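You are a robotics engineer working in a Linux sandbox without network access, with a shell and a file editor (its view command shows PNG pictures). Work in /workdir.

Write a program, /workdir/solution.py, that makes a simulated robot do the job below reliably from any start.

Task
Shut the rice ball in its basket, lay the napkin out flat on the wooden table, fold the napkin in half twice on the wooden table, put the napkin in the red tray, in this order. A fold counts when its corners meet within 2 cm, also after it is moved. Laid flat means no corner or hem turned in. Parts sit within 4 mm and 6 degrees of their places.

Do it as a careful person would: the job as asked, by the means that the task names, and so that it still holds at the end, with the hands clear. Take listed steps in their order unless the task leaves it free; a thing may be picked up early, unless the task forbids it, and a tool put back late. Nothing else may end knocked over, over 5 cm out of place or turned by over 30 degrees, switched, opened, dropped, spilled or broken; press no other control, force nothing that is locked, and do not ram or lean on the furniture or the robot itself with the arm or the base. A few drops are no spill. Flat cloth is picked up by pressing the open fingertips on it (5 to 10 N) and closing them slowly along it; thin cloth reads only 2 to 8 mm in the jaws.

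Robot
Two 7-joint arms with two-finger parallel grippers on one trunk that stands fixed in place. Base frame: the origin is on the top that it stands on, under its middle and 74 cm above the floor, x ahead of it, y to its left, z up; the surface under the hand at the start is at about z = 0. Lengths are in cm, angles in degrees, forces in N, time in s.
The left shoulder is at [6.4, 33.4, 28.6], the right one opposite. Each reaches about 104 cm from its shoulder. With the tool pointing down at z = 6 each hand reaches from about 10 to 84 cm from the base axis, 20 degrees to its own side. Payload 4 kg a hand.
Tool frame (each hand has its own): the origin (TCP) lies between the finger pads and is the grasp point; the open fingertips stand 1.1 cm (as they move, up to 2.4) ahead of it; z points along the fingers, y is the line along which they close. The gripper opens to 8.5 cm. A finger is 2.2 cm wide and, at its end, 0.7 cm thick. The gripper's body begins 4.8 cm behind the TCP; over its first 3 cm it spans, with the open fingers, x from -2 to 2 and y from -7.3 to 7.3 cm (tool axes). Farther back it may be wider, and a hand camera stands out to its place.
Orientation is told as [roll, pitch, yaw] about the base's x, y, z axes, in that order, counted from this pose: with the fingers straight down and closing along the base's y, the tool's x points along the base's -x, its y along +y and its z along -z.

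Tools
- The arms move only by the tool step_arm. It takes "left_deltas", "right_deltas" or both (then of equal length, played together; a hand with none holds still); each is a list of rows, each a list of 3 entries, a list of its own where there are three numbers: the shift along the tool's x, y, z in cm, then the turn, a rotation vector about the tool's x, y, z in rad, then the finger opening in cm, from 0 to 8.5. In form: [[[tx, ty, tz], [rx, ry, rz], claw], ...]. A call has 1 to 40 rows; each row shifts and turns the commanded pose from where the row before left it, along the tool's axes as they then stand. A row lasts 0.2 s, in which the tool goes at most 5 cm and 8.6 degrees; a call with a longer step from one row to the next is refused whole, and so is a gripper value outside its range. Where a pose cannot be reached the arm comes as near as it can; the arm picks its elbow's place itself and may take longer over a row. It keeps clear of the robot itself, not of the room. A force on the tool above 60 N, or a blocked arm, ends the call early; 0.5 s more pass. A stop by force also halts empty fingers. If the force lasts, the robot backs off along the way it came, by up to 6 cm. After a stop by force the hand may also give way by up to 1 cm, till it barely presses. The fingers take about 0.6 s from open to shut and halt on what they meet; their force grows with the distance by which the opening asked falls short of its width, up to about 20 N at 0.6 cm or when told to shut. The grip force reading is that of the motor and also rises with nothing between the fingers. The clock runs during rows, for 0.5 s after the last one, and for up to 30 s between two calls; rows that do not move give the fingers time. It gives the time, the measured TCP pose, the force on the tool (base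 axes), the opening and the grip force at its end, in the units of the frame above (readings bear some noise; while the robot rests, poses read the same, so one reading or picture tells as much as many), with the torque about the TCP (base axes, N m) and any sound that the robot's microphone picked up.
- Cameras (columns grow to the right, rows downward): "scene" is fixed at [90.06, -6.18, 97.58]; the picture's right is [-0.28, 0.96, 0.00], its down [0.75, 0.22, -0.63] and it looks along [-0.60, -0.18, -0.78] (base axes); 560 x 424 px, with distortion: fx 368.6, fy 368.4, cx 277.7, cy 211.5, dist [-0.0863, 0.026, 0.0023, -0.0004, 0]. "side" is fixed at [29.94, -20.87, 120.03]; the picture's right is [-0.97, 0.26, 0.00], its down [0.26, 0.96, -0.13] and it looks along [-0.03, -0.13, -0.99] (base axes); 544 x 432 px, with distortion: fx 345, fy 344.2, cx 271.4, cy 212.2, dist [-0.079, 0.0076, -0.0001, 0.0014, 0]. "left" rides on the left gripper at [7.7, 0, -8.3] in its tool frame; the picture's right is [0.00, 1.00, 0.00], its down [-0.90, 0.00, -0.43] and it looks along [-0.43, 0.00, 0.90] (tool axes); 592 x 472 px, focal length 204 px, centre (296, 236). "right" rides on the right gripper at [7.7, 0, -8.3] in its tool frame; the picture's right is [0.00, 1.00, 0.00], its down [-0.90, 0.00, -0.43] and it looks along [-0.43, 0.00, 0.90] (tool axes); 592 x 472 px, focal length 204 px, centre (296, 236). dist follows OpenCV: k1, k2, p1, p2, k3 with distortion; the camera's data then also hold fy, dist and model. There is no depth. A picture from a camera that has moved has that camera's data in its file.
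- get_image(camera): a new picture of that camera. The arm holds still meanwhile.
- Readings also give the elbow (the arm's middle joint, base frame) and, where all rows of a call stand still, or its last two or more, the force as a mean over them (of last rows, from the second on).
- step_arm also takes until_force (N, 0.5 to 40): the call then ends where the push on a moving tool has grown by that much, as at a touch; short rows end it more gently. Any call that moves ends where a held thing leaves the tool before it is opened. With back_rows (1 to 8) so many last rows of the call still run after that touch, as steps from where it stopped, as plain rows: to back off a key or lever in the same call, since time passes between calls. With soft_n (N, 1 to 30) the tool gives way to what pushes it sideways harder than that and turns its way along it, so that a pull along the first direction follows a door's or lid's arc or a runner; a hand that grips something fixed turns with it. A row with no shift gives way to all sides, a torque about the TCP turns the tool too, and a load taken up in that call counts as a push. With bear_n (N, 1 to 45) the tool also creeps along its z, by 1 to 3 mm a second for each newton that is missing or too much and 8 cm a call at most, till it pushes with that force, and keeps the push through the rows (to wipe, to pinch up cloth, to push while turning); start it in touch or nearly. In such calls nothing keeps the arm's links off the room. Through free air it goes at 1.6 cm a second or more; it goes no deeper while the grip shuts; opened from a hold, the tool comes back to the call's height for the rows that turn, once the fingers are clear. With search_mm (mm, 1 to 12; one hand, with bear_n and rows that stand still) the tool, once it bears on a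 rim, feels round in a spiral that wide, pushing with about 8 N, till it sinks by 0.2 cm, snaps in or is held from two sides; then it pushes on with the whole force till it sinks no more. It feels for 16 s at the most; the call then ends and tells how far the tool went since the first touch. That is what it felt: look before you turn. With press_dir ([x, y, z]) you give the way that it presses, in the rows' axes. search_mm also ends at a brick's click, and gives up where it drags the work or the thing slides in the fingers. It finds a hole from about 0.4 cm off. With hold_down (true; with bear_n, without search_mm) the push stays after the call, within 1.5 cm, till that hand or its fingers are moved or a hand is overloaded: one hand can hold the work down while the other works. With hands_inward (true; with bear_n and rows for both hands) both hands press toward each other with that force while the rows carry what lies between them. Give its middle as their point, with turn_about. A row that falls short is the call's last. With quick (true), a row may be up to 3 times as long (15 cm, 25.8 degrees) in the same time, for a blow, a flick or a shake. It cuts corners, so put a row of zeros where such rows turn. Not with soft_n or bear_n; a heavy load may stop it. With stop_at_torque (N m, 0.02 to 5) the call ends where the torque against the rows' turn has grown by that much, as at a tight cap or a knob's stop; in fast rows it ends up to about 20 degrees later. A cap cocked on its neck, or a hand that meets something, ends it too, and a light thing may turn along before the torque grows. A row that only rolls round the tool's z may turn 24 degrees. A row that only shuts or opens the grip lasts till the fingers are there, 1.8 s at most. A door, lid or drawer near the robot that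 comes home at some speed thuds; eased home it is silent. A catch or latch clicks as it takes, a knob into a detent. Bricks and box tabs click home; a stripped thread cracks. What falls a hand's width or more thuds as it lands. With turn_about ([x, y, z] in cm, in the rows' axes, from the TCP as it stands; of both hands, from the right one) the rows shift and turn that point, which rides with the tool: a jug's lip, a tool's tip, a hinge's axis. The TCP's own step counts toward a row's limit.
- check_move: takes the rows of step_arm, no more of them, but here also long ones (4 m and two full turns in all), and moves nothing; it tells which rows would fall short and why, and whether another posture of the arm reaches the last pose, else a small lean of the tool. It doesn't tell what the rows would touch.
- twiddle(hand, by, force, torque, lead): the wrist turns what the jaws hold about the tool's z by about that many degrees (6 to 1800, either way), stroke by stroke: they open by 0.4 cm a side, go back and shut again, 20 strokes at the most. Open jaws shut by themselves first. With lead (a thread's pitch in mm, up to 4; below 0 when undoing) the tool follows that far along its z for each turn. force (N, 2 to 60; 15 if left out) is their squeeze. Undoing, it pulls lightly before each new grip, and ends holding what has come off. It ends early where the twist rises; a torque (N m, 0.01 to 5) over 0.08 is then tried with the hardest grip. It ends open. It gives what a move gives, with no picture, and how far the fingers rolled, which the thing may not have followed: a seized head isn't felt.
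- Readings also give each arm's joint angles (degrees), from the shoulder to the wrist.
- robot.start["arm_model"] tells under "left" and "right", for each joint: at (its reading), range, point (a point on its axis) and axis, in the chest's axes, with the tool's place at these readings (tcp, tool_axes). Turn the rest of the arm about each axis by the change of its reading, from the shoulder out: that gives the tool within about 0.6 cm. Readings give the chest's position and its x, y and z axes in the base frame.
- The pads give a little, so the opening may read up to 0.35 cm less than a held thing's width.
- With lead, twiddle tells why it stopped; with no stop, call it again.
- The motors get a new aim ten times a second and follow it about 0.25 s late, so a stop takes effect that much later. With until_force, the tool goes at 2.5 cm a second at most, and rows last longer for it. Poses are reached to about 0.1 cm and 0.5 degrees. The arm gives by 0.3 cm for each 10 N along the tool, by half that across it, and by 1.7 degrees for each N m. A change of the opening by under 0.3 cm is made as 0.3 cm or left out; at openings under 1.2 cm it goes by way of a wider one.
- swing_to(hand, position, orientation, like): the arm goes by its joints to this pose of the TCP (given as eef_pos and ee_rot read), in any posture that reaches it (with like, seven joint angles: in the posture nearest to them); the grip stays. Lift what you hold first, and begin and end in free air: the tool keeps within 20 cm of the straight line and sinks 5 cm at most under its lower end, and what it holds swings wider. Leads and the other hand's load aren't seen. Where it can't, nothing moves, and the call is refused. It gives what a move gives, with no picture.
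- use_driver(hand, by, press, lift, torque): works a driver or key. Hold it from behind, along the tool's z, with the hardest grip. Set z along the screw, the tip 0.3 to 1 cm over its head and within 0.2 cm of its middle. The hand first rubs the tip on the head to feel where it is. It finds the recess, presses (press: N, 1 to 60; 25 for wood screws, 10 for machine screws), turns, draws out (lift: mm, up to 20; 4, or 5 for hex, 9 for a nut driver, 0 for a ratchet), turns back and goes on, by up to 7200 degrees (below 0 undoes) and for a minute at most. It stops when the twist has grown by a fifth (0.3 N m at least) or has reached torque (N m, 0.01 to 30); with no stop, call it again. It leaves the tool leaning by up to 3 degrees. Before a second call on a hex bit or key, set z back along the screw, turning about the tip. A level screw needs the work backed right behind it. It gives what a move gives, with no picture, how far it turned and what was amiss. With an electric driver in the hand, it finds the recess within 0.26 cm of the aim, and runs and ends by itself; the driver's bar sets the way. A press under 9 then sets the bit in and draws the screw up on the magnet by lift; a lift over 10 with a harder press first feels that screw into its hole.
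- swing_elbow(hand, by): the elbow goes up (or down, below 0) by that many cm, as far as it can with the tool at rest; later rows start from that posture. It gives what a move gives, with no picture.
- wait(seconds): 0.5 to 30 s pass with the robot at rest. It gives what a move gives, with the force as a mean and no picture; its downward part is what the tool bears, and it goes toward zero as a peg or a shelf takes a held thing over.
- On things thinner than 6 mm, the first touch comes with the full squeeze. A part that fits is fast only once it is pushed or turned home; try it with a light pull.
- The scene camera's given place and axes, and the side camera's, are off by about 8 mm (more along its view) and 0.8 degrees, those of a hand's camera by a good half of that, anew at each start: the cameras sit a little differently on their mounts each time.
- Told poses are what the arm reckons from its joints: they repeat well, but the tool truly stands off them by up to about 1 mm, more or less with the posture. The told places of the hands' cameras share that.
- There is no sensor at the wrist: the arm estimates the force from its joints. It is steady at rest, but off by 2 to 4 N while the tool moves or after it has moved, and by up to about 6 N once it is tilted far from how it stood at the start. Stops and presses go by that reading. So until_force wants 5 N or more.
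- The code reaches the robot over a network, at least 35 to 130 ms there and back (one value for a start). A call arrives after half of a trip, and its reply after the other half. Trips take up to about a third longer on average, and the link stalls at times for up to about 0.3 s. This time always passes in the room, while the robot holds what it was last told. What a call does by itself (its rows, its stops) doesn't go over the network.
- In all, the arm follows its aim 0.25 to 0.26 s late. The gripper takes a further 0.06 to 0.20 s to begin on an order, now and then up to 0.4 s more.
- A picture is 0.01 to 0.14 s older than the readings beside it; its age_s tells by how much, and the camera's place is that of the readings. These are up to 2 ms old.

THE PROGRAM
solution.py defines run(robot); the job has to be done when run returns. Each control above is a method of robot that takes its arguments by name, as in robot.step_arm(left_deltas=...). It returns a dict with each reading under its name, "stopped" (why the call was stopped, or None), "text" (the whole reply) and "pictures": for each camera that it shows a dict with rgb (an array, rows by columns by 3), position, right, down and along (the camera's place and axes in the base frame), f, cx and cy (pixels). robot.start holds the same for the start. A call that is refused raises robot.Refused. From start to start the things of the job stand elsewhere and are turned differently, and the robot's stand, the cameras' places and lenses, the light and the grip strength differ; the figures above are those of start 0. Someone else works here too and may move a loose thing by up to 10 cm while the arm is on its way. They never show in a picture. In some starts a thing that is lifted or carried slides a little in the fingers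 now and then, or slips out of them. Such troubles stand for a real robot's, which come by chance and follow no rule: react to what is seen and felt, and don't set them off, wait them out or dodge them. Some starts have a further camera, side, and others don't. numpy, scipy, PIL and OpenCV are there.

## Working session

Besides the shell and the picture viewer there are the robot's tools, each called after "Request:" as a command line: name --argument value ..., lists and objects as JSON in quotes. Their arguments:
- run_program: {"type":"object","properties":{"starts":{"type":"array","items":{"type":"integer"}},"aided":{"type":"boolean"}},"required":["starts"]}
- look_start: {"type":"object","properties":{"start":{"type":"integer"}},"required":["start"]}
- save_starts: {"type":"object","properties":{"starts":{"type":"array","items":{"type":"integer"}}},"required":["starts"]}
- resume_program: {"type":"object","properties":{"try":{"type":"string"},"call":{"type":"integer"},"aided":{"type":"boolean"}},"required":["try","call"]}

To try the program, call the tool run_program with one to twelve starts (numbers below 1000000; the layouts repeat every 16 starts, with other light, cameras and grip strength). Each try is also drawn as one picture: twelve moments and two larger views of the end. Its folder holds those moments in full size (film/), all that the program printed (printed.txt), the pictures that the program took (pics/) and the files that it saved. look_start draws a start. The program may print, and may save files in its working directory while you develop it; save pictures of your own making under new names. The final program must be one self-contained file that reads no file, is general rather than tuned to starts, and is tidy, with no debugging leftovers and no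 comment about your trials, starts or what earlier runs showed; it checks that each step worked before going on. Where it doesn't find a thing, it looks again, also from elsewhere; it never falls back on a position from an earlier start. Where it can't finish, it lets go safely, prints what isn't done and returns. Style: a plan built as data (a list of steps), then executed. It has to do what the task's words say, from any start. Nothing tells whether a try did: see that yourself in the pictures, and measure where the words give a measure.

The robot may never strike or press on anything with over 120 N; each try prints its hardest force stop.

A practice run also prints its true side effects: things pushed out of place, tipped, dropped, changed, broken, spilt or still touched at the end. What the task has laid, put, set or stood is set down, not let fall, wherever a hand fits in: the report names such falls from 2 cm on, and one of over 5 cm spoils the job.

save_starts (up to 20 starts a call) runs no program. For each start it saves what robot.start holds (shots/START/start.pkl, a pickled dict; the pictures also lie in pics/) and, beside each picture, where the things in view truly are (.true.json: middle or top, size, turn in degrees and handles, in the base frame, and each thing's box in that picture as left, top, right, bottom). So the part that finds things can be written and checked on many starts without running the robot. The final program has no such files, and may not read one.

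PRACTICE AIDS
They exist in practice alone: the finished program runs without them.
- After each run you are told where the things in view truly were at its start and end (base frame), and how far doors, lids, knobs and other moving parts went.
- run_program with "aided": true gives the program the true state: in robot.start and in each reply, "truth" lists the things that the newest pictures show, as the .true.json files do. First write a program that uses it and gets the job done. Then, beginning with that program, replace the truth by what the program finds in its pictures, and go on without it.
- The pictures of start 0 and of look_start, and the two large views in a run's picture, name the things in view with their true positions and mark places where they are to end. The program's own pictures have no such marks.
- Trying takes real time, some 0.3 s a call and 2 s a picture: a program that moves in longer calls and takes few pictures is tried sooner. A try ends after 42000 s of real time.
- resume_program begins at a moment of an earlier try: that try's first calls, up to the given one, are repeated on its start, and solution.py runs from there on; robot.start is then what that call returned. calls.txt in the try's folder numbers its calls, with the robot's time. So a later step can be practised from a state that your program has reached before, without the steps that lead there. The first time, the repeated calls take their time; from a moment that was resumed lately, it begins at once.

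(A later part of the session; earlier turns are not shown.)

View /workdir/v/a.png

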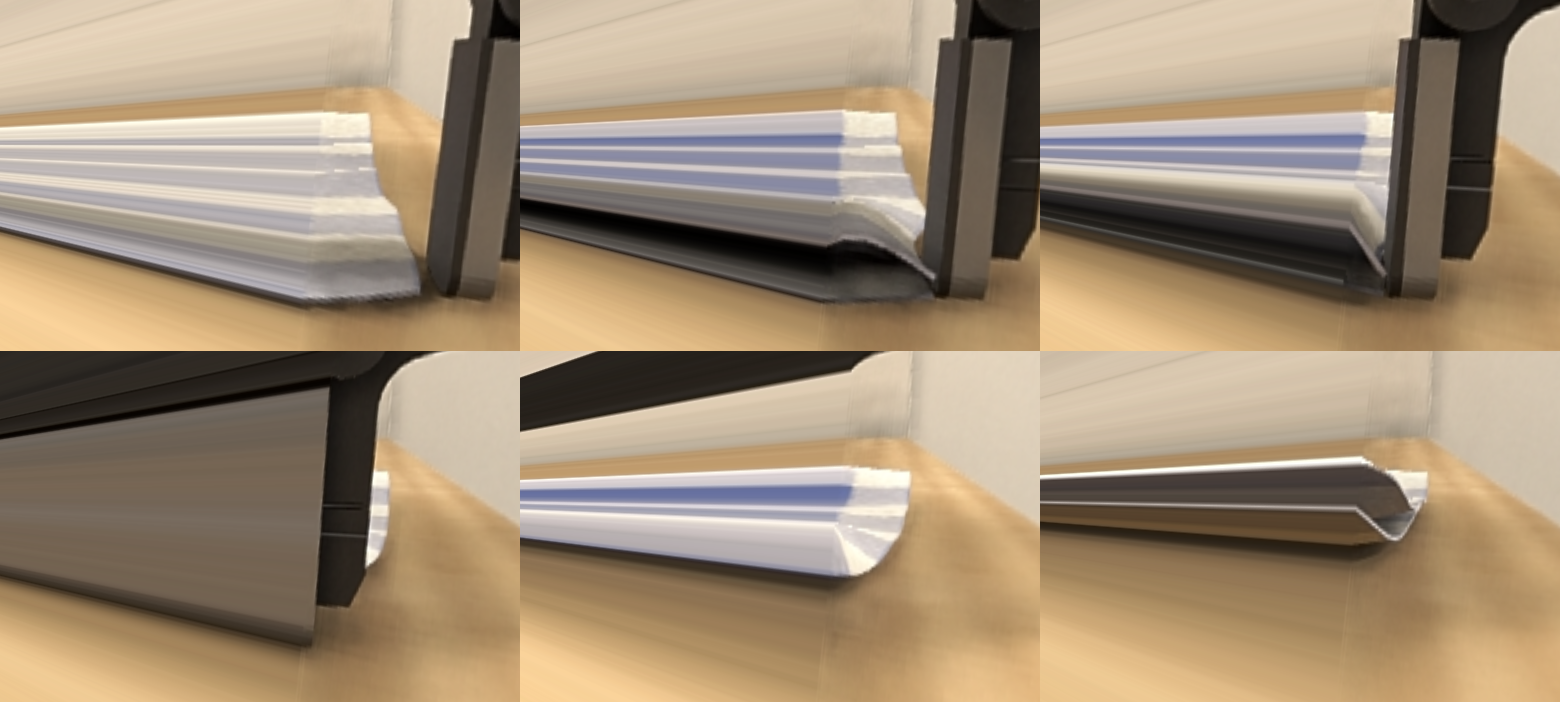

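```bash
cd /workdir; ls; wc -l src/*
```

```text
__pycache__
dev
mont.py
pics
runs
shots
solution.py
src
start0
summ.py
v
   85 src/10_geometry.py
  244 src/20_rig.py
  155 src/30_views.py
  112 src/32_things_view.py
   92 src/35_cloth_view.py
   88 src/36_weave_view.py
  133 src/50_cloth_hands.py
  148 src/60_job.py
  183 src/65_basket.py
  223 src/70_flatten.py
  127 src/80_folds.py
   54 src/90_plan.py
 1644 total
```

```bash
cd /workdir; cat src/10_geometry.py src/20_rig.py
```

```text
from collections import namedtuple

import cv2
import numpy as np
from scipy.ndimage import gaussian_filter1d, maximum_filter1d
from scipy.optimize import least_squares
from scipy.spatial.transform import Rotation

# ---------------------------------------------------------------- geometry

HANDS = ("left", "right")
TOOL_DOWN = np.diag([-1.0, 1.0, -1.0])
CAMERA_ON_TOOL = np.array([7.7, 0.0, -8.3])
WRIST_TO_TCP = 31.0
SHUT_TIP = 2.45          # how far the shut fingertips stand ahead of the TCP
FINGER_WIDTH = 2.2
FINGER_THICKNESS = 0.7
FINGERTIP_EDGES = np.array([[-1.1, 0.0, 1.1], [0.96, 0.0, 1.1]])     # of the open jaws, far from the camera and near it


class Failed(Exception):
    """A step cannot be finished."""


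def unit(v):
    v = np.asarray(v, float)
    return v / (np.linalg.norm(v) + 1e-12)


def dist(a, b):
    return float(np.linalg.norm(np.asarray(a, float) - np.asarray(b, float)))


def heading(v):
    return float(np.degrees(np.arctan2(v[1], v[0])))


def toward(degrees):
    return np.array([np.cos(np.radians(degrees)), np.sin(np.radians(degrees))])


def left_of(v):
    return np.array([-v[1], v[0]])


def cross(a, b):
    return a[..., 0] * b[..., 1] - a[..., 1] * b[..., 0]


def wrap(angle, period=360.0):
    return (angle + period / 2) % period - period / 2


class Pose(namedtuple("Pose", "p yaw lean")):
    """TCP place, heading, and the fingers' lean as a level vector in degrees."""

    @property
    def axes(self):
        tip = Rotation.from_rotvec([self.lean[1], -self.lean[0], 0.0], degrees=True)
        return (tip * Rotation.from_euler("z", self.yaw, degrees=True)).as_matrix() @ TOOL_DOWN

    @property
    def camera(self):
        return self.p + self.axes @ CAMERA_ON_TOOL

    @property
    def tips(self):
        return self.p + self.axes[:, 2] * SHUT_TIP

    def shifted(self, xy=(0.0, 0.0), z=0.0):
        return self._replace(p=self.p + np.r_[xy, z])

    def at_height(self, z):
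        return self._replace(p=np.r_[self.p[:2], z])


def pose(xy, z, yaw, lean=(0.0, 0.0)):
    return Pose(np.r_[np.asarray(xy, float)[:2], z], float(yaw), np.asarray(lean, float))


def tip_pose(xy, height, yaw, lean=(0.0, 0.0)):
    """The pose that has the shut fingertips over xy, that high above the table."""
    at = pose(xy, height, yaw, lean)
    edge = FINGER_WIDTH / 2 * abs(at.axes[2, 0]) + FINGER_THICKNESS * abs(at.axes[2, 1])
    return at._replace(p=at.p - at.axes[:, 2] * SHUT_TIP + [0.0, 0.0, edge])


# ---------------------------------------------------------------- the arms

class Arm:
    """Kinematics of one arm, from the model that the robot reports."""

    def __init__(self, start, hand):
        model = start["arm_model"][hand]
        origin, frame = np.array(start["chest position"]), np.array(start["chest axes"])
        self.zero = np.array(model["at"], float)
        self.points = origin + np.array(model["point"]) @ frame
        self.axes = np.array([unit(a) for a in np.array(model["axis"]) @ frame])
        self.tcp = origin + np.array(model["tcp"]) @ frame
        self.tool = (np.array(model["tool_axes"]) @ frame).T
        self.base = self.points[0, :2]
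        self.shoulder = np.r_[self.base, self.points[1, 2]]

    def forward(self, joints):
        turn, shift = np.eye(3), np.zeros(3)
        steps = Rotation.from_rotvec(self.axes * (joints - self.zero)[:, None], degrees=True)
        for step, point in zip(steps.as_matrix(), self.points):
            shift = shift + turn @ (point - step @ point)
            turn = turn @ step
        return turn @ self.tcp + shift, turn @ self.tool

    def bearing(self, p):
        return heading(np.asarray(p)[:2] - self.base)

    def unwind(self, at):
        """The same pose, its heading counted within the range of the last joint."""
        bearing = self.bearing(at.p - at.axes[:, 2] * WRIST_TO_TCP)
        return at._replace(yaw=bearing + (at.yaw - bearing) % 360.0)

    def wrist_room(self, at):
        """Degrees left before the last joint's stop; the heading is taken as it is counted."""
        bearing = self.bearing(at.p - at.axes[:, 2] * WRIST_TO_TCP)
        return 175.0 - abs(at.yaw - bearing - 180.0)

    def cramped(self, at):
        """Whether the wrist is too near the shoulder, or the elbow swings out toward the walls behind and on the left."""
        out = at.p - at.axes[:, 2] * WRIST_TO_TCP - self.shoulder
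        far, upper, fore = np.linalg.norm(out), dist(*self.points[[1, 3]]), dist(*self.points[[3, 5]])
        rise = np.arcsin(out[2] / far) + np.arccos(np.clip((upper ** 2 + far ** 2 - fore ** 2) / (2 * upper * far), -1, 1))
        reach = upper * np.cos(rise)
        return far < 25.5 or reach < -9.0 or self.base[1] + unit(out[:2])[1] * reach > abs(self.base[1]) + 1.5

    def upright_posture(self, at):
        """Joint angles for a pose with the elbow straight above the line to the hand."""
        at = self.unwind(at)
        sense = self.axes[0, 2]
        bearing = self.bearing(at.p)
        guess = [sense * bearing, 25.0, 95.0, 0.0, 60.0, sense * (at.yaw - bearing - 180.0)]
        goal = at.axes

        def miss(free):
            p, axes = self.forward(np.insert(free, 2, 0.0))
            return np.r_[p - at.p, 20.0 * Rotation.from_matrix(axes @ goal.T).as_rotvec()]

        return np.insert(least_squares(miss, guess, max_nfev=30).x, 2, 0.0)


class Rig:
    """Moves the hands through poses in the base frame and keeps the last readings."""

    def __init__(self, robot):
        self.robot = robot
        self.state = robot.start
        self.arms = {h: Arm(robot.start, h) for h in HANDS}
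        self.asked = {h: min(8.5, self.gap(h)) if self.gap(h) > 1.0 else 0.0 for h in HANDS}
        self.mounts = {h: np.zeros(3) for h in HANDS}

    def gap(self, hand):
        return self.state[hand + "_finger_gap"]

    def force(self, hand):
        return np.array(self.state.get(hand + "_mean force", self.state[hand + "_force"]))

    def pose(self, hand):
        turn = Rotation.from_euler("xyz", self.state[hand + "_ee_rot"], degrees=True)
        down = turn.apply([0.0, 0.0, -1.0])
        lean = unit(down[:2]) * np.degrees(np.arccos(np.clip(-down[2], -1.0, 1.0)))
        level = Rotation.from_rotvec([lean[1], -lean[0], 0.0], degrees=True).inv() * turn
        at = Pose(np.array(self.state[hand + "_eef_pos"], float), heading(level.apply([1, 0, 0])), lean)
        arm = self.arms[hand]
        counted = arm.bearing(at.p) + 180.0 + arm.axes[0, 2] * self.state[hand + "_joint angles"][6]
        return at._replace(yaw=counted + wrap(at.yaw - counted))

    def picture(self, camera):
        picture = self.robot.get_image(camera=camera)["pictures"][camera]
        if camera not in HANDS: return picture  #DEV
        return dict(remounted(picture, self.mounts[camera]), gap=self.gap(camera))

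    def wait(self, seconds):
        self.state = self.robot.wait(seconds=seconds)

    def play(self, rows, **options):
        """Runs rows for one or both hands; tells whether they ran without a stop."""
        count = len(next(iter(rows.values())))
        for i in range(0, count, 40):
            part = {h + "_deltas": r[i:i + 40] for h, r in rows.items()}
            self.state = self.robot.step_arm(**part, **options)
            if self.state["stopped"]:
                return False
        return True

    def fingers(self, hands, gaps, drifts=None, **options):
        """Steps the fingers through the given openings; a hand with a drift moves that far in step with them."""
        rows = {}
        for hand in hands:
            steps = np.zeros((len(gaps), 3))
            if drifts and hand in drifts:
                shares = np.diff([self.asked[hand], *gaps]) / (gaps[-1] - self.asked[hand])
                steps = np.outer(shares, self.pose(hand).axes.T @ np.r_[drifts[hand], 0.0])
            rows[hand] = [[step.tolist(), [0.0] * 3, float(gap)] for step, gap in zip(steps, gaps)]
            self.asked[hand] = float(gaps[-1])
        return self.play(rows, **options)

    def rows(self, ways, speed):
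        """Rows along waypoints, in step for all hands given and eased at both ends."""
        knots = {h: np.array([np.r_[w.p, w.yaw, w.lean] for w in [self.pose(h), *map(self.arms[h].unwind, way)]])
                 for h, way in ways.items()}
        legs = 1e-3
        for k in knots.values():
            d = np.diff(k, axis=0)
            shift = np.linalg.norm(d[:, :3], axis=1) / speed
            turn = np.linalg.norm(d[:, 3:], axis=1) / 8.0
            legs = np.maximum(legs, np.maximum(shift, turn))
        marks = np.r_[0.0, np.cumsum(legs)]
        count = 1
        while True:
            pace = np.minimum(np.minimum(np.arange(count), np.arange(count)[::-1]) + 1, 3) / 3.0
            if pace.sum() >= marks[-1]:
                break
            count += 1
        along = np.r_[0.0, np.cumsum(pace)] / pace.sum() * marks[-1]
        rows = {}
        for hand, k in knots.items():
            line = np.array([np.interp(along, marks, column) for column in k.T]).T
            poses = [Pose(v[:3], v[3], v[4:]) for v in line]
            rows[hand] = [[(a.axes.T @ (b.p - a.p)).tolist(),
                           Rotation.from_matrix(a.axes.T @ b.axes).as_rotvec().tolist(),
                           self.asked[hand]] for a, b in zip(poses, poses[1:])]
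        return rows

    def arrived(self, hand, goal):
        now = self.pose(hand)
        return dist(now.p, goal.p) < 1.0 and np.trace(now.axes.T @ goal.axes) > 2.99

    def sweep(self, ways, speed=4.0, gap=None, **options):
        """Moves through waypoints (speed in cm a row); tells whether the hands arrived."""
        if gap is not None:
            self.asked.update({h: float(gap) for h in ways})
        self.play(self.rows(ways, speed), **options)
        return all(self.arrived(h, way[-1]) for h, way in ways.items())

    def go(self, hand, *way, **options):
        return self.sweep({hand: way}, **options)

    def elbow_sag(self, hand):
        """How far the elbow stands off the upright plane through shoulder and wrist."""
        arm, now = self.arms[hand], self.pose(hand)
        out = unit((now.p - now.axes[:, 2] * WRIST_TO_TCP)[:2] - arm.base)
        return abs(cross(out, np.array(self.state[hand + "_elbow"][:2]) - arm.base))

    def raise_elbow(self, hand):
        if self.elbow_sag(hand) > 7.0:
            self.state = self.robot.swing_elbow(hand=hand, by=20.0)

    def plain_way(self, hand, goal):
        """Whether the hand can go straight to the pose with no risk of the elbow drifting aside."""
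        arm, now = self.arms[hand], self.pose(hand)
        swing = wrap(arm.bearing(goal.p) - arm.bearing(now.p))
        return abs(swing) < 60.0 and abs(goal.yaw - now.yaw - swing) < 100.0 and self.elbow_sag(hand) < 8.0

    def travel(self, hand, goal, gap=None, over=14.0):
        """Takes an empty hand to a pose through free air, with its elbow upright."""
        arm, now = self.arms[hand], self.pose(hand)
        goal = arm.unwind(goal)
        top = goal.at_height(max(goal.p[2], over))
        way = [now.at_height(over)] if now.p[2] < over - 1.0 else []
        if not self.plain_way(hand, goal):
            if way:
                self.go(hand, *way)
            way = []
            turn = Rotation.from_matrix(top.axes @ TOOL_DOWN).as_euler("xyz", degrees=True)
            try:
                self.state = self.robot.swing_to(hand=hand, position=top.p.tolist(), orientation=turn.tolist(),
                                                 like=arm.upright_posture(top).tolist())
            except self.robot.Refused:
                self.raise_elbow(hand)
        return self.go(hand, *way, top, goal, speed=4.8, gap=gap)

    def travel_all(self, goals, gap=None, over=10.0):
        """Takes empty hands to their poses: together where the way is plain, else one after the other."""
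        goals = {h: self.arms[h].unwind(g) for h, g in goals.items()}
        if len(goals) > 1 and all(self.plain_way(h, g) for h, g in goals.items()):
            ways = {h: [at.at_height(max(over, at.p[2])) for at in (self.pose(h), g)] + [g] for h, g in goals.items()}
            if self.sweep(ways, 4.8, gap=gap):
                return True
        order = sorted(goals, key=lambda h: -min(dist(self.pose(other).p[:2], goals[h].p[:2]) for other in HANDS if other != h))
        late = [h for h in order if not self.travel(h, goals[h], gap=gap, over=over)]
        return all([self.travel(h, goals[h], gap=gap, over=over) for h in late])

    def rise(self, hands, by=9.0):
        self.sweep({h: [self.pose(h).shifted(z=by)] for h in hands})

    def pick_yaw(self, hand, xy, yaw, turn=0.0, later=()):
        """The heading or its opposite, whichever leaves the wrist room, also after a turn at the later places."""
        arm, now = self.arms[hand], self.pose(hand).yaw

        def worth(choice):
            first = arm.unwind(pose(xy, 5.0, choice))
            rooms = [arm.wrist_room(at) for at in [first] + [pose(place, 5.0, first.yaw + turn) for place in later]]
            return min(*rooms, 45.0) - 0.05 * abs(first.yaw - now), first.yaw

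        return max(worth(yaw), worth(yaw + 180.0))[1]

    def reachable(self, hand, xy, height, yaw, level=True):
        """A fingertip pose that leans, if need be, to keep the wrist off the arm's own column.

        With level, it leans only so that both open fingertips stay equally high; else the fingers point backward.
        """
        arm = self.arms[hand]
        way = toward(yaw) * np.sign((arm.base - np.asarray(xy)[:2]) @ toward(yaw)) if level else toward(180.0)
        for lean in range(0, 31, 2):
            at = tip_pose(xy, height, yaw, way * lean)
            if not arm.cramped(at):
                break
        return at

    def free_yaw(self, hand, xy, multiple=1):
        """The heading nearest to the present one that leaves the wrist room over xy."""
        arm, now = self.arms[hand], self.pose(hand).yaw
        free = [yaw for yaw in range(-180, 541, multiple) if arm.wrist_room(pose(xy, 5.0, yaw)) > 35.0]
        return min(free, key=lambda yaw: abs(yaw - now))

    def look_pose(self, hand, xy, height, yaw=None, lean=3.0):
        """The pose that has the hand's camera at that height over xy, or as little beyond it as the arm needs."""
        arm, yaw = self.arms[hand], self.free_yaw(hand, xy) if yaw is None else yaw
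        at = pose(xy, height, yaw, -lean * toward(yaw))
        at = at._replace(p=at.p - at.axes @ CAMERA_ON_TOOL)
        further = [at.shifted(step * unit(xy - arm.base + (5.0, 0.0))) for step in range(25)]
        return next((at for at in further if not arm.cramped(at)), further[0])
```

```bash
cd /workdir; cat src/30_views.py src/35_cloth_view.py src/36_weave_view.py
```

```text
# ---------------------------------------------------------------- pictures

def camera_axes(picture):
    return np.array([picture["right"], picture["down"], picture["along"]], float)


def project(picture, points):
    """Pixels of points in the base frame."""
    q = (np.asarray(points, float) - picture["position"]) @ camera_axes(picture).T
    depth = np.maximum(q[..., 2], 1e-3)
    x, y = q[..., 0] / depth, q[..., 1] / depth
    if "dist" in picture:
        k1, k2, p1, p2, k3 = picture["dist"]
        r2 = np.minimum(x * x + y * y, 2.0)
        k = 1 + r2 * (k1 + r2 * (k2 + r2 * k3))
        x, y = (x * k + 2 * p1 * x * y + p2 * (r2 + 2 * x * x),
                y * k + p1 * (r2 + 2 * y * y) + 2 * p2 * x * y)
    return np.stack([picture["f"] * x + picture["cx"],
                     picture.get("fy", picture["f"]) * y + picture["cy"]], -1)


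def remounted(picture, shift):
    """The picture with its camera shifted in the camera's own axes."""
    return dict(picture, position=picture["position"] + shift @ camera_axes(picture))


def mount_error(picture, at, gap):
    """How far a hand camera truly stands off its told place, in its own axes.

    It is read from the dark shapes of the wide open fingertips in front of bare wood.
    """
    left, top = int(picture["cx"]) - 120, int(picture["cy"]) + 10
    light = cv2.resize(picture["rgb"][top:top + 70, left:left + 240].mean(-1), None, fx=4, fy=4,
                       interpolation=cv2.INTER_CUBIC)
    parts = cv2.connectedComponents((light < 0.7 * np.median(light[:, 320:640])).astype(np.uint8))[1]
    columns, rows = [], []
    for foot, inner in ((parts[-1, :300], np.max), (parts[-1, -300:], np.min)):
        if not foot.any():
            return None
        down, across = np.nonzero(parts == np.bincount(foot[foot > 0]).argmax())
        columns.append((inner(across) / 4 + left - picture["cx"]) / picture["f"])
        rows.append((down.min() / 4 + top - picture["cy"]) / picture["f"])
    if not 0.55 < columns[1] - columns[0] < 0.85 or abs(rows[1] - rows[0]) > 0.015:
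        return None
    far, near = (at.p + FINGERTIP_EDGES @ at.axes.T - picture["position"]) @ camera_axes(picture).T
    ahead = far[2] - gap / (columns[1] - columns[0])
    return np.array([far[0] - np.mean(columns) * (far[2] - ahead), near[1] - np.mean(rows) * (near[2] - ahead), ahead])


def behind_gripper(picture, pixels):
    """Whether the hand's own fingers or body cover these pixels of its camera."""
    out = abs(pixels[..., 0] - picture["cx"]) / picture["f"] - picture["gap"] / 24.6
    down = (pixels[..., 1] - picture["cy"]) / picture["f"] - 0.05 - 0.007 * picture["gap"]
    return (down > 0.35) | ((down > 0.0) & (out > -0.05 - 0.2 * down) & (out < 0.18 + 1.5 * down))


def sample(image, pixels):
    pixels = np.asarray(pixels, np.float32)
    flat = pixels.reshape(-1, pixels.shape[-2], 2) if pixels.ndim > 2 else pixels.reshape(1, -1, 2)
    values = cv2.remap(image, flat[..., 0], flat[..., 1], cv2.INTER_LINEAR, borderMode=cv2.BORDER_REPLICATE)
    return values.reshape(pixels.shape[:-1] + image.shape[2:])


class TopView:
    """A picture redrawn as seen from straight above, for what lies at one height."""

    def __init__(self, picture, centre, half, z=0.1, step=0.1):
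        self.picture, self.step = picture, step
        self.origin = np.asarray(centre, float)[:2] - half
        rows, columns = np.mgrid[0:int(2 * half / step), 0:int(2 * half / step)]
        self.grid = self.origin + np.stack([rows, columns], -1) * step
        pixels = project(picture, np.dstack([self.grid, np.full(rows.shape, z)])).astype(np.float32)
        height, width = picture["rgb"].shape[:2]
        self.seen = ((pixels > 0) & (pixels < [width - 1, height - 1])).all(-1) & ~behind_gripper(picture, pixels)
        self.rgb = cv2.remap(picture["rgb"], pixels[..., 0], pixels[..., 1], cv2.INTER_CUBIC,
                             borderMode=cv2.BORDER_REPLICATE)
        smooth = cv2.GaussianBlur(self.rgb.astype(np.float32), (0, 0), 1.0) + 6.0
        self.light = smooth.mean(-1)
        self.warmth = np.log(smooth[..., 0] / smooth[..., 2])
        self.redness = np.log(smooth[..., 0] / smooth[..., 1])

    def place(self, pixels):
        return self.origin + np.asarray(pixels, float)[..., ::-1] * self.step

    def pixels(self, places):
        return ((np.asarray(places, float)[..., :2] - self.origin) / self.step)[..., ::-1]

    def at(self, image, places):
        return sample(image.astype(np.float32), self.pixels(places))

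    def morph(self, mask, operation, radius):
        disc = cv2.getStructuringElement(cv2.MORPH_ELLIPSE, (2 * max(1, round(radius / self.step)) + 1,) * 2)
        return cv2.morphologyEx(mask.astype(np.uint8), operation, disc) > 0

    def distance_from(self, mask):
        return cv2.distanceTransform((~mask).astype(np.uint8), cv2.DIST_L2, 5) * self.step

    def band(self, inner, outer):
        """A kernel that averages over a ring, and the angle of each of its cells."""
        reach = int(outer / self.step) + 1
        x, y = np.mgrid[-reach:reach + 1, -reach:reach + 1] * self.step
        weight = np.clip(np.minimum(np.hypot(x, y) - inner, outer - np.hypot(x, y)) / self.step + 0.5, 0, 1)
        return weight / weight.sum(), np.arctan2(y, x)

    def mean(self, image, inner, outer):
        return cv2.filter2D(image.astype(np.float32), -1, self.band(inner, outer)[0])

    def roundness(self, inner, outer):
        """From -1 to 1, how well the edges in a ring around each place run along that ring."""
        slopes = np.array([np.gradient(layer, self.step) for layer in (np.log(self.light), self.warmth)])
        xx, yy, xy = ((slopes[:, i] * slopes[:, k]).sum(0) for i, k in ((0, 0), (1, 1), (0, 1)))
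        weight, angle = self.band(inner, outer)
        power = (xx + yy + 0.05) / np.maximum(self.seen, 1e-6)
        return (cv2.filter2D((xx - yy) / power, -1, weight * np.cos(2 * angle))
                + cv2.filter2D(2 * xy / power, -1, weight * np.sin(2 * angle)))

    def peak(self, score, least):
        """The middle of the highest hill of the score, if it is that high."""
        if score.max() < least:
            return None
        top = self.grid.reshape(-1, 2)[score.argmax()]
        weight = np.maximum(score - 0.8 * score.max(), 0) * (np.linalg.norm(self.grid - top, axis=-1) < 0.8)
        return (self.grid * weight[..., None]).sum((0, 1)) / weight.sum()

    def outline(self, mask):
        """The border of the mask's largest part, anticlockwise, a point every millimetre."""
        contours = cv2.findContours(mask.astype(np.uint8), cv2.RETR_EXTERNAL, cv2.CHAIN_APPROX_NONE)[0]
        points = self.place(max(contours, key=cv2.contourArea)[:, 0])
        if cross(points, np.roll(points, -1, 0)).sum() < 0:
            points = points[::-1]
        points = gaussian_filter1d(points, 1.5, axis=0, mode="wrap")
        points = np.vstack([points, points[:1]])
        run = np.r_[0.0, np.cumsum(np.linalg.norm(np.diff(points, axis=0), axis=1))]
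        marks = np.arange(0.0, run[-1], 0.1)
        return np.c_[np.interp(marks, run, points[:, 0]), np.interp(marks, run, points[:, 1])]


def filled_part(mask, weights):
    """The connected part of the mask that holds most of the weights, holes filled."""
    count, labels = cv2.connectedComponents(mask.astype(np.uint8))
    part = np.zeros(mask.shape, np.uint8)
    if count > 1:
        best = 1 + np.argmax(np.bincount(labels.ravel(), weights.ravel(), count)[1:])
        contours = cv2.findContours((labels == best).astype(np.uint8), cv2.RETR_EXTERNAL, cv2.CHAIN_APPROX_NONE)[0]
        cv2.drawContours(part, contours, -1, 1, -1)
    return part > 0


def fit_line(points):
    """A point on the line through the points, and its direction from first to last."""
    middle = points.mean(0)
    way = np.linalg.svd(points - middle, full_matrices=False)[2][0]
    return middle, way if way @ (points[-1] - points[0]) > 0 else -way


# ---------------------------------------------------------------- seeing the napkin

NAPKIN = 35.0            # side of the napkin
CHECK = NAPKIN / 20      # side of one of its checks

# u and v run along the two edges; match tells how well the checks fit a true corner that lies
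# flat, and blue which of the two edges has a blue stripe along it.
Corner = namedtuple("Corner", "tip u v match blue")


class Cloth:
    """The napkin as one top view shows it."""

    def __init__(self, view, mask):
        self.view, self.mask = view, mask
        self.outline = view.outline(mask)
        self.area = mask.sum() * view.step ** 2
        self.middle = view.grid[mask].mean(0)
        self.depth = view.distance_from(~mask)
        self.corners = sorted(self.find_corners(), key=lambda c: -c.match)

    @classmethod
    def find(cls, view, allowed, least):
        """The blue checks and the pale ones among them, told from the wood by their colour."""
        usable = view.seen & allowed
        lit = usable & (view.light > 45)
        if lit.sum() < 500:
            return None
        wood = np.percentile(view.warmth[lit], 85)
        blue = view.morph(usable & (view.warmth < wood - 0.95) & (view.rgb[..., 2] > 45), cv2.MORPH_OPEN, 0.2)
        if blue.sum() * view.step ** 2 < least / 5:
            return None
        away = view.distance_from(blue)
        core = view.morph(blue, cv2.MORPH_CLOSE, 2.0)
        white = np.percentile(view.warmth[core], 85)
        around = (lit & (away > 3.5) & (away < 8.0) & (abs(view.warmth - wood) < 0.3)).astype(np.float32)
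        window = (int(20 / view.step),) * 2
        local = (cv2.blur(view.warmth * around, window) + 1e-3 * wood) / (cv2.blur(around, window) + 1e-3)
        bright = view.light > 0.3 * np.percentile(view.light[core], 85)
        pale = usable & (view.warmth < (white + local) / 2) & (away < 3.2) & (bright | core)
        mask = filled_part(view.morph(pale, cv2.MORPH_OPEN, 0.2), blue)
        return cls(view, mask) if mask.sum() * view.step ** 2 > least else None

    def inside(self, places):
        """How far inside the outline the places lie."""
        return self.view.at(self.depth, places)

    def weave(self, tip, u, v, size=5.2):
        """How well the checks fit those of a corner at tip, and which edges are blue."""
        a, b = np.meshgrid(*[np.arange(0.3, size, 0.2)] * 2, indexing="ij")
        seen = -self.view.at(self.view.warmth, tip + a[..., None] * u + b[..., None] * v)
        seen = unit(seen - seen.mean())
        fits = []
        for blue in ((0, 0), (0, 1), (1, 0), (1, 1)):
            p, q = (b // CHECK + blue[0]) % 2, (a // CHECK + blue[1]) % 2
            model = 0.25 * (p + q) + 0.5 * p * q
            fits.append((float((unit(model - model.mean()) * seen).sum()), blue))
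        return max(fits)

    def find_corners(self):
        line, count = self.outline, len(self.outline)
        ahead, behind = np.roll(line, -25, 0) - line, line - np.roll(line, 25, 0)
        turn = np.degrees(np.arctan2(cross(behind, ahead), (behind * ahead).sum(1)))
        for i in np.flatnonzero((turn > 45) & (turn == maximum_filter1d(turn, 31, mode="wrap"))):
            a, u = fit_line(line[(i + np.arange(6, 50)) % count])
            b, v = fit_line(line[(i - np.arange(6, 50)) % count])
            angle = np.degrees(np.arctan2(cross(u, v), u @ v))
            if 25 < angle < 140:
                tip = a + u * cross(b - a, v) / cross(u, v)
                tip = tip if dist(tip, line[i]) < 1.0 else line[i]
                match, blue = self.weave(tip, u, v)
                yield Corner(tip, u, v, match - max(0.0, abs(angle - 90) - 28) / 100, blue)

    def quad(self):
        """The four points of the outline that span the most, anticlockwise."""
        points = self.outline[::2]
        hull = points[np.sort(cv2.convexHull(points.astype(np.float32), returnPoints=False)[:, 0])]
        across = hull[None] - hull[:, None]
        sides = cross(across[:, :, None], across[:, None, :])
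        i, k = np.unravel_index(np.argmax(sides.max(2) - sides.min(2)), sides.shape[:2])
        return hull[[i, sides[i, k].argmin(), k, sides[i, k].argmax()]]

    def ends(self):
        """The rear and the front pair of those four points, the left one of each first."""
        corners = sorted(self.quad(), key=lambda p: p[0])
        return [np.array(sorted(pair, key=lambda p: -p[1])) for pair in (corners[:2], corners[2:])]

    def corner_at(self, point, within=1.5):
        near = [c for c in self.corners if dist(c.tip, point) < within]
        return near[0] if near else None


class Weave:
    """The lattice of blue checks on the napkin's top layer; it maps the table to the cloth and back.

    Cloth coordinates are in cm, the first running roughly along x and the second along y.
    """

    def __init__(self, cloth):
        self.cloth = cloth
        view = cloth.view
        blue = (view.warmth < np.mean(np.percentile(view.warmth[cloth.mask], [10, 50]))) & cloth.mask
        _, _, stats, middles = cv2.connectedComponentsWithStats(view.morph(blue, cv2.MORPH_OPEN, 0.3).astype(np.uint8))
        size = stats[:, cv2.CC_STAT_AREA] * (view.step / CHECK) ** 2
        self.places, self.marks = self.chain(view.place(middles[(size > 0.4) & (size < 1.5)]))

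    @staticmethod
    def chain(spots):
        """Numbers the spots from the middle outward, each by its step from a neighbour."""
        steps = (spots[:, None] - spots[None]).reshape(-1, 2) @ [1.0, 1.0j]
        steps = steps[abs(abs(steps) - 2 * CHECK) < 0.5]
        if len(steps) < 8:
            return np.zeros((0, 2)), np.zeros((0, 2))
        first = toward(np.degrees(np.angle((steps ** 4).sum())) / 4)
        frame = 2 * CHECK * np.array([first, left_of(first)])
        found = {(0, 0): int(np.linalg.norm(spots - spots.mean(0), axis=1).argmin())}
        queue = [(0, 0)]
        for i, k in queue:
            for step in ((1, 0), (0, 1), (-1, 0), (0, -1)):
                cell = (i + step[0], k + step[1])
                off = np.linalg.norm(spots - spots[found[i, k]] - step @ frame, axis=1)
                if cell not in found and off.min() < 0.9 and off.argmin() not in found.values():
                    found[cell] = int(off.argmin())
                    queue.append(cell)
        return spots[list(found.values())], 2 * CHECK * np.array(list(found), float)

    @staticmethod
    def carry(points, source, target):
        """Maps points by the affine map that fits the pairs nearest to each."""
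        offset = source[None] - np.atleast_2d(points)[:, None]
        far = (offset ** 2).sum(-1)
        weight = np.exp((far.min(1, keepdims=True) - far) / 18.0) + 1e-4
        design = np.concatenate([np.ones(far.shape + (1,)), offset], -1)
        weighted = (design * weight[..., None]).transpose(0, 2, 1)
        fit = np.linalg.solve(weighted @ design + 1e-6 * np.eye(3), weighted @ target)
        return fit[:, 0].reshape(np.shape(points))

    def on_table(self, marks):
        return self.carry(marks, self.marks, self.places)

    def on_cloth(self, places):
        return self.carry(places, self.places, self.marks)

    def spread_out(self):
        """Whether all of the napkin shows: every blue check, and every corner and hem around them."""
        if len(self.marks) < 90 or not np.allclose(np.ptp(self.marks, axis=0), NAPKIN - 2 * CHECK):
            return False
        low = self.marks.min(0) - CHECK / 2
        seen = np.percentile(self.on_cloth(self.cloth.outline[::3]), [10, 90], axis=0).mean(0)
        middle = low + NAPKIN / 2 - CHECK * (seen < low + (NAPKIN - CHECK) / 2)
        reach = NAPKIN / 2 - 0.6
        hem = np.c_[np.linspace(-reach, reach, 21), np.full(21, reach)]
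        border = np.vstack([hem, -hem, hem[:, ::-1], -hem[:, ::-1]])
        return bool(self.cloth.inside(self.on_table(middle + border)).min() > 0.0)

    def middle_line(self, inset):
        """The ends of the line between two rows of checks that halves the napkin, the rear one first."""
        outline = self.on_cloth(self.cloth.outline[::3])
        across = (np.round(np.percentile(outline[:, 1], [8, 92]).mean() / CHECK - 0.5) + 0.5) * CHECK
        along = outline[abs(outline[:, 1] - across) < 2.5, 0]
        return self.on_table(np.array([[along.min() + inset, across], [along.max() - inset, across]]))


def crease_offset(picture, at, nearest):
    """The step from the jaws' middle to the border between two rows of checks.

    The checks are read on both sides of the jaws, from nearest outward, so that it
    works over the flat cloth and on a ridge that has been pinched up alike.
    """
    view = TopView(picture, at.tips, 7.0, step=0.05)
    across = unit(at.axes[:2, 1])
    strip = at.tips[:2] - np.outer(np.arange(0.0, 1.2, 0.1), toward(at.yaw))
    waves = 1.0
    for side in (1, -1):
        steps = side * (nearest + np.arange(0.025, 2 * CHECK, 0.05))
        shade = view.at(view.warmth, strip[:, None] + np.outer(steps, across)).mean(0)
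        waves = waves * (shade @ np.exp(1j * np.pi * steps / CHECK))
    return across * np.angle(-waves) * CHECK / (2 * np.pi)
```

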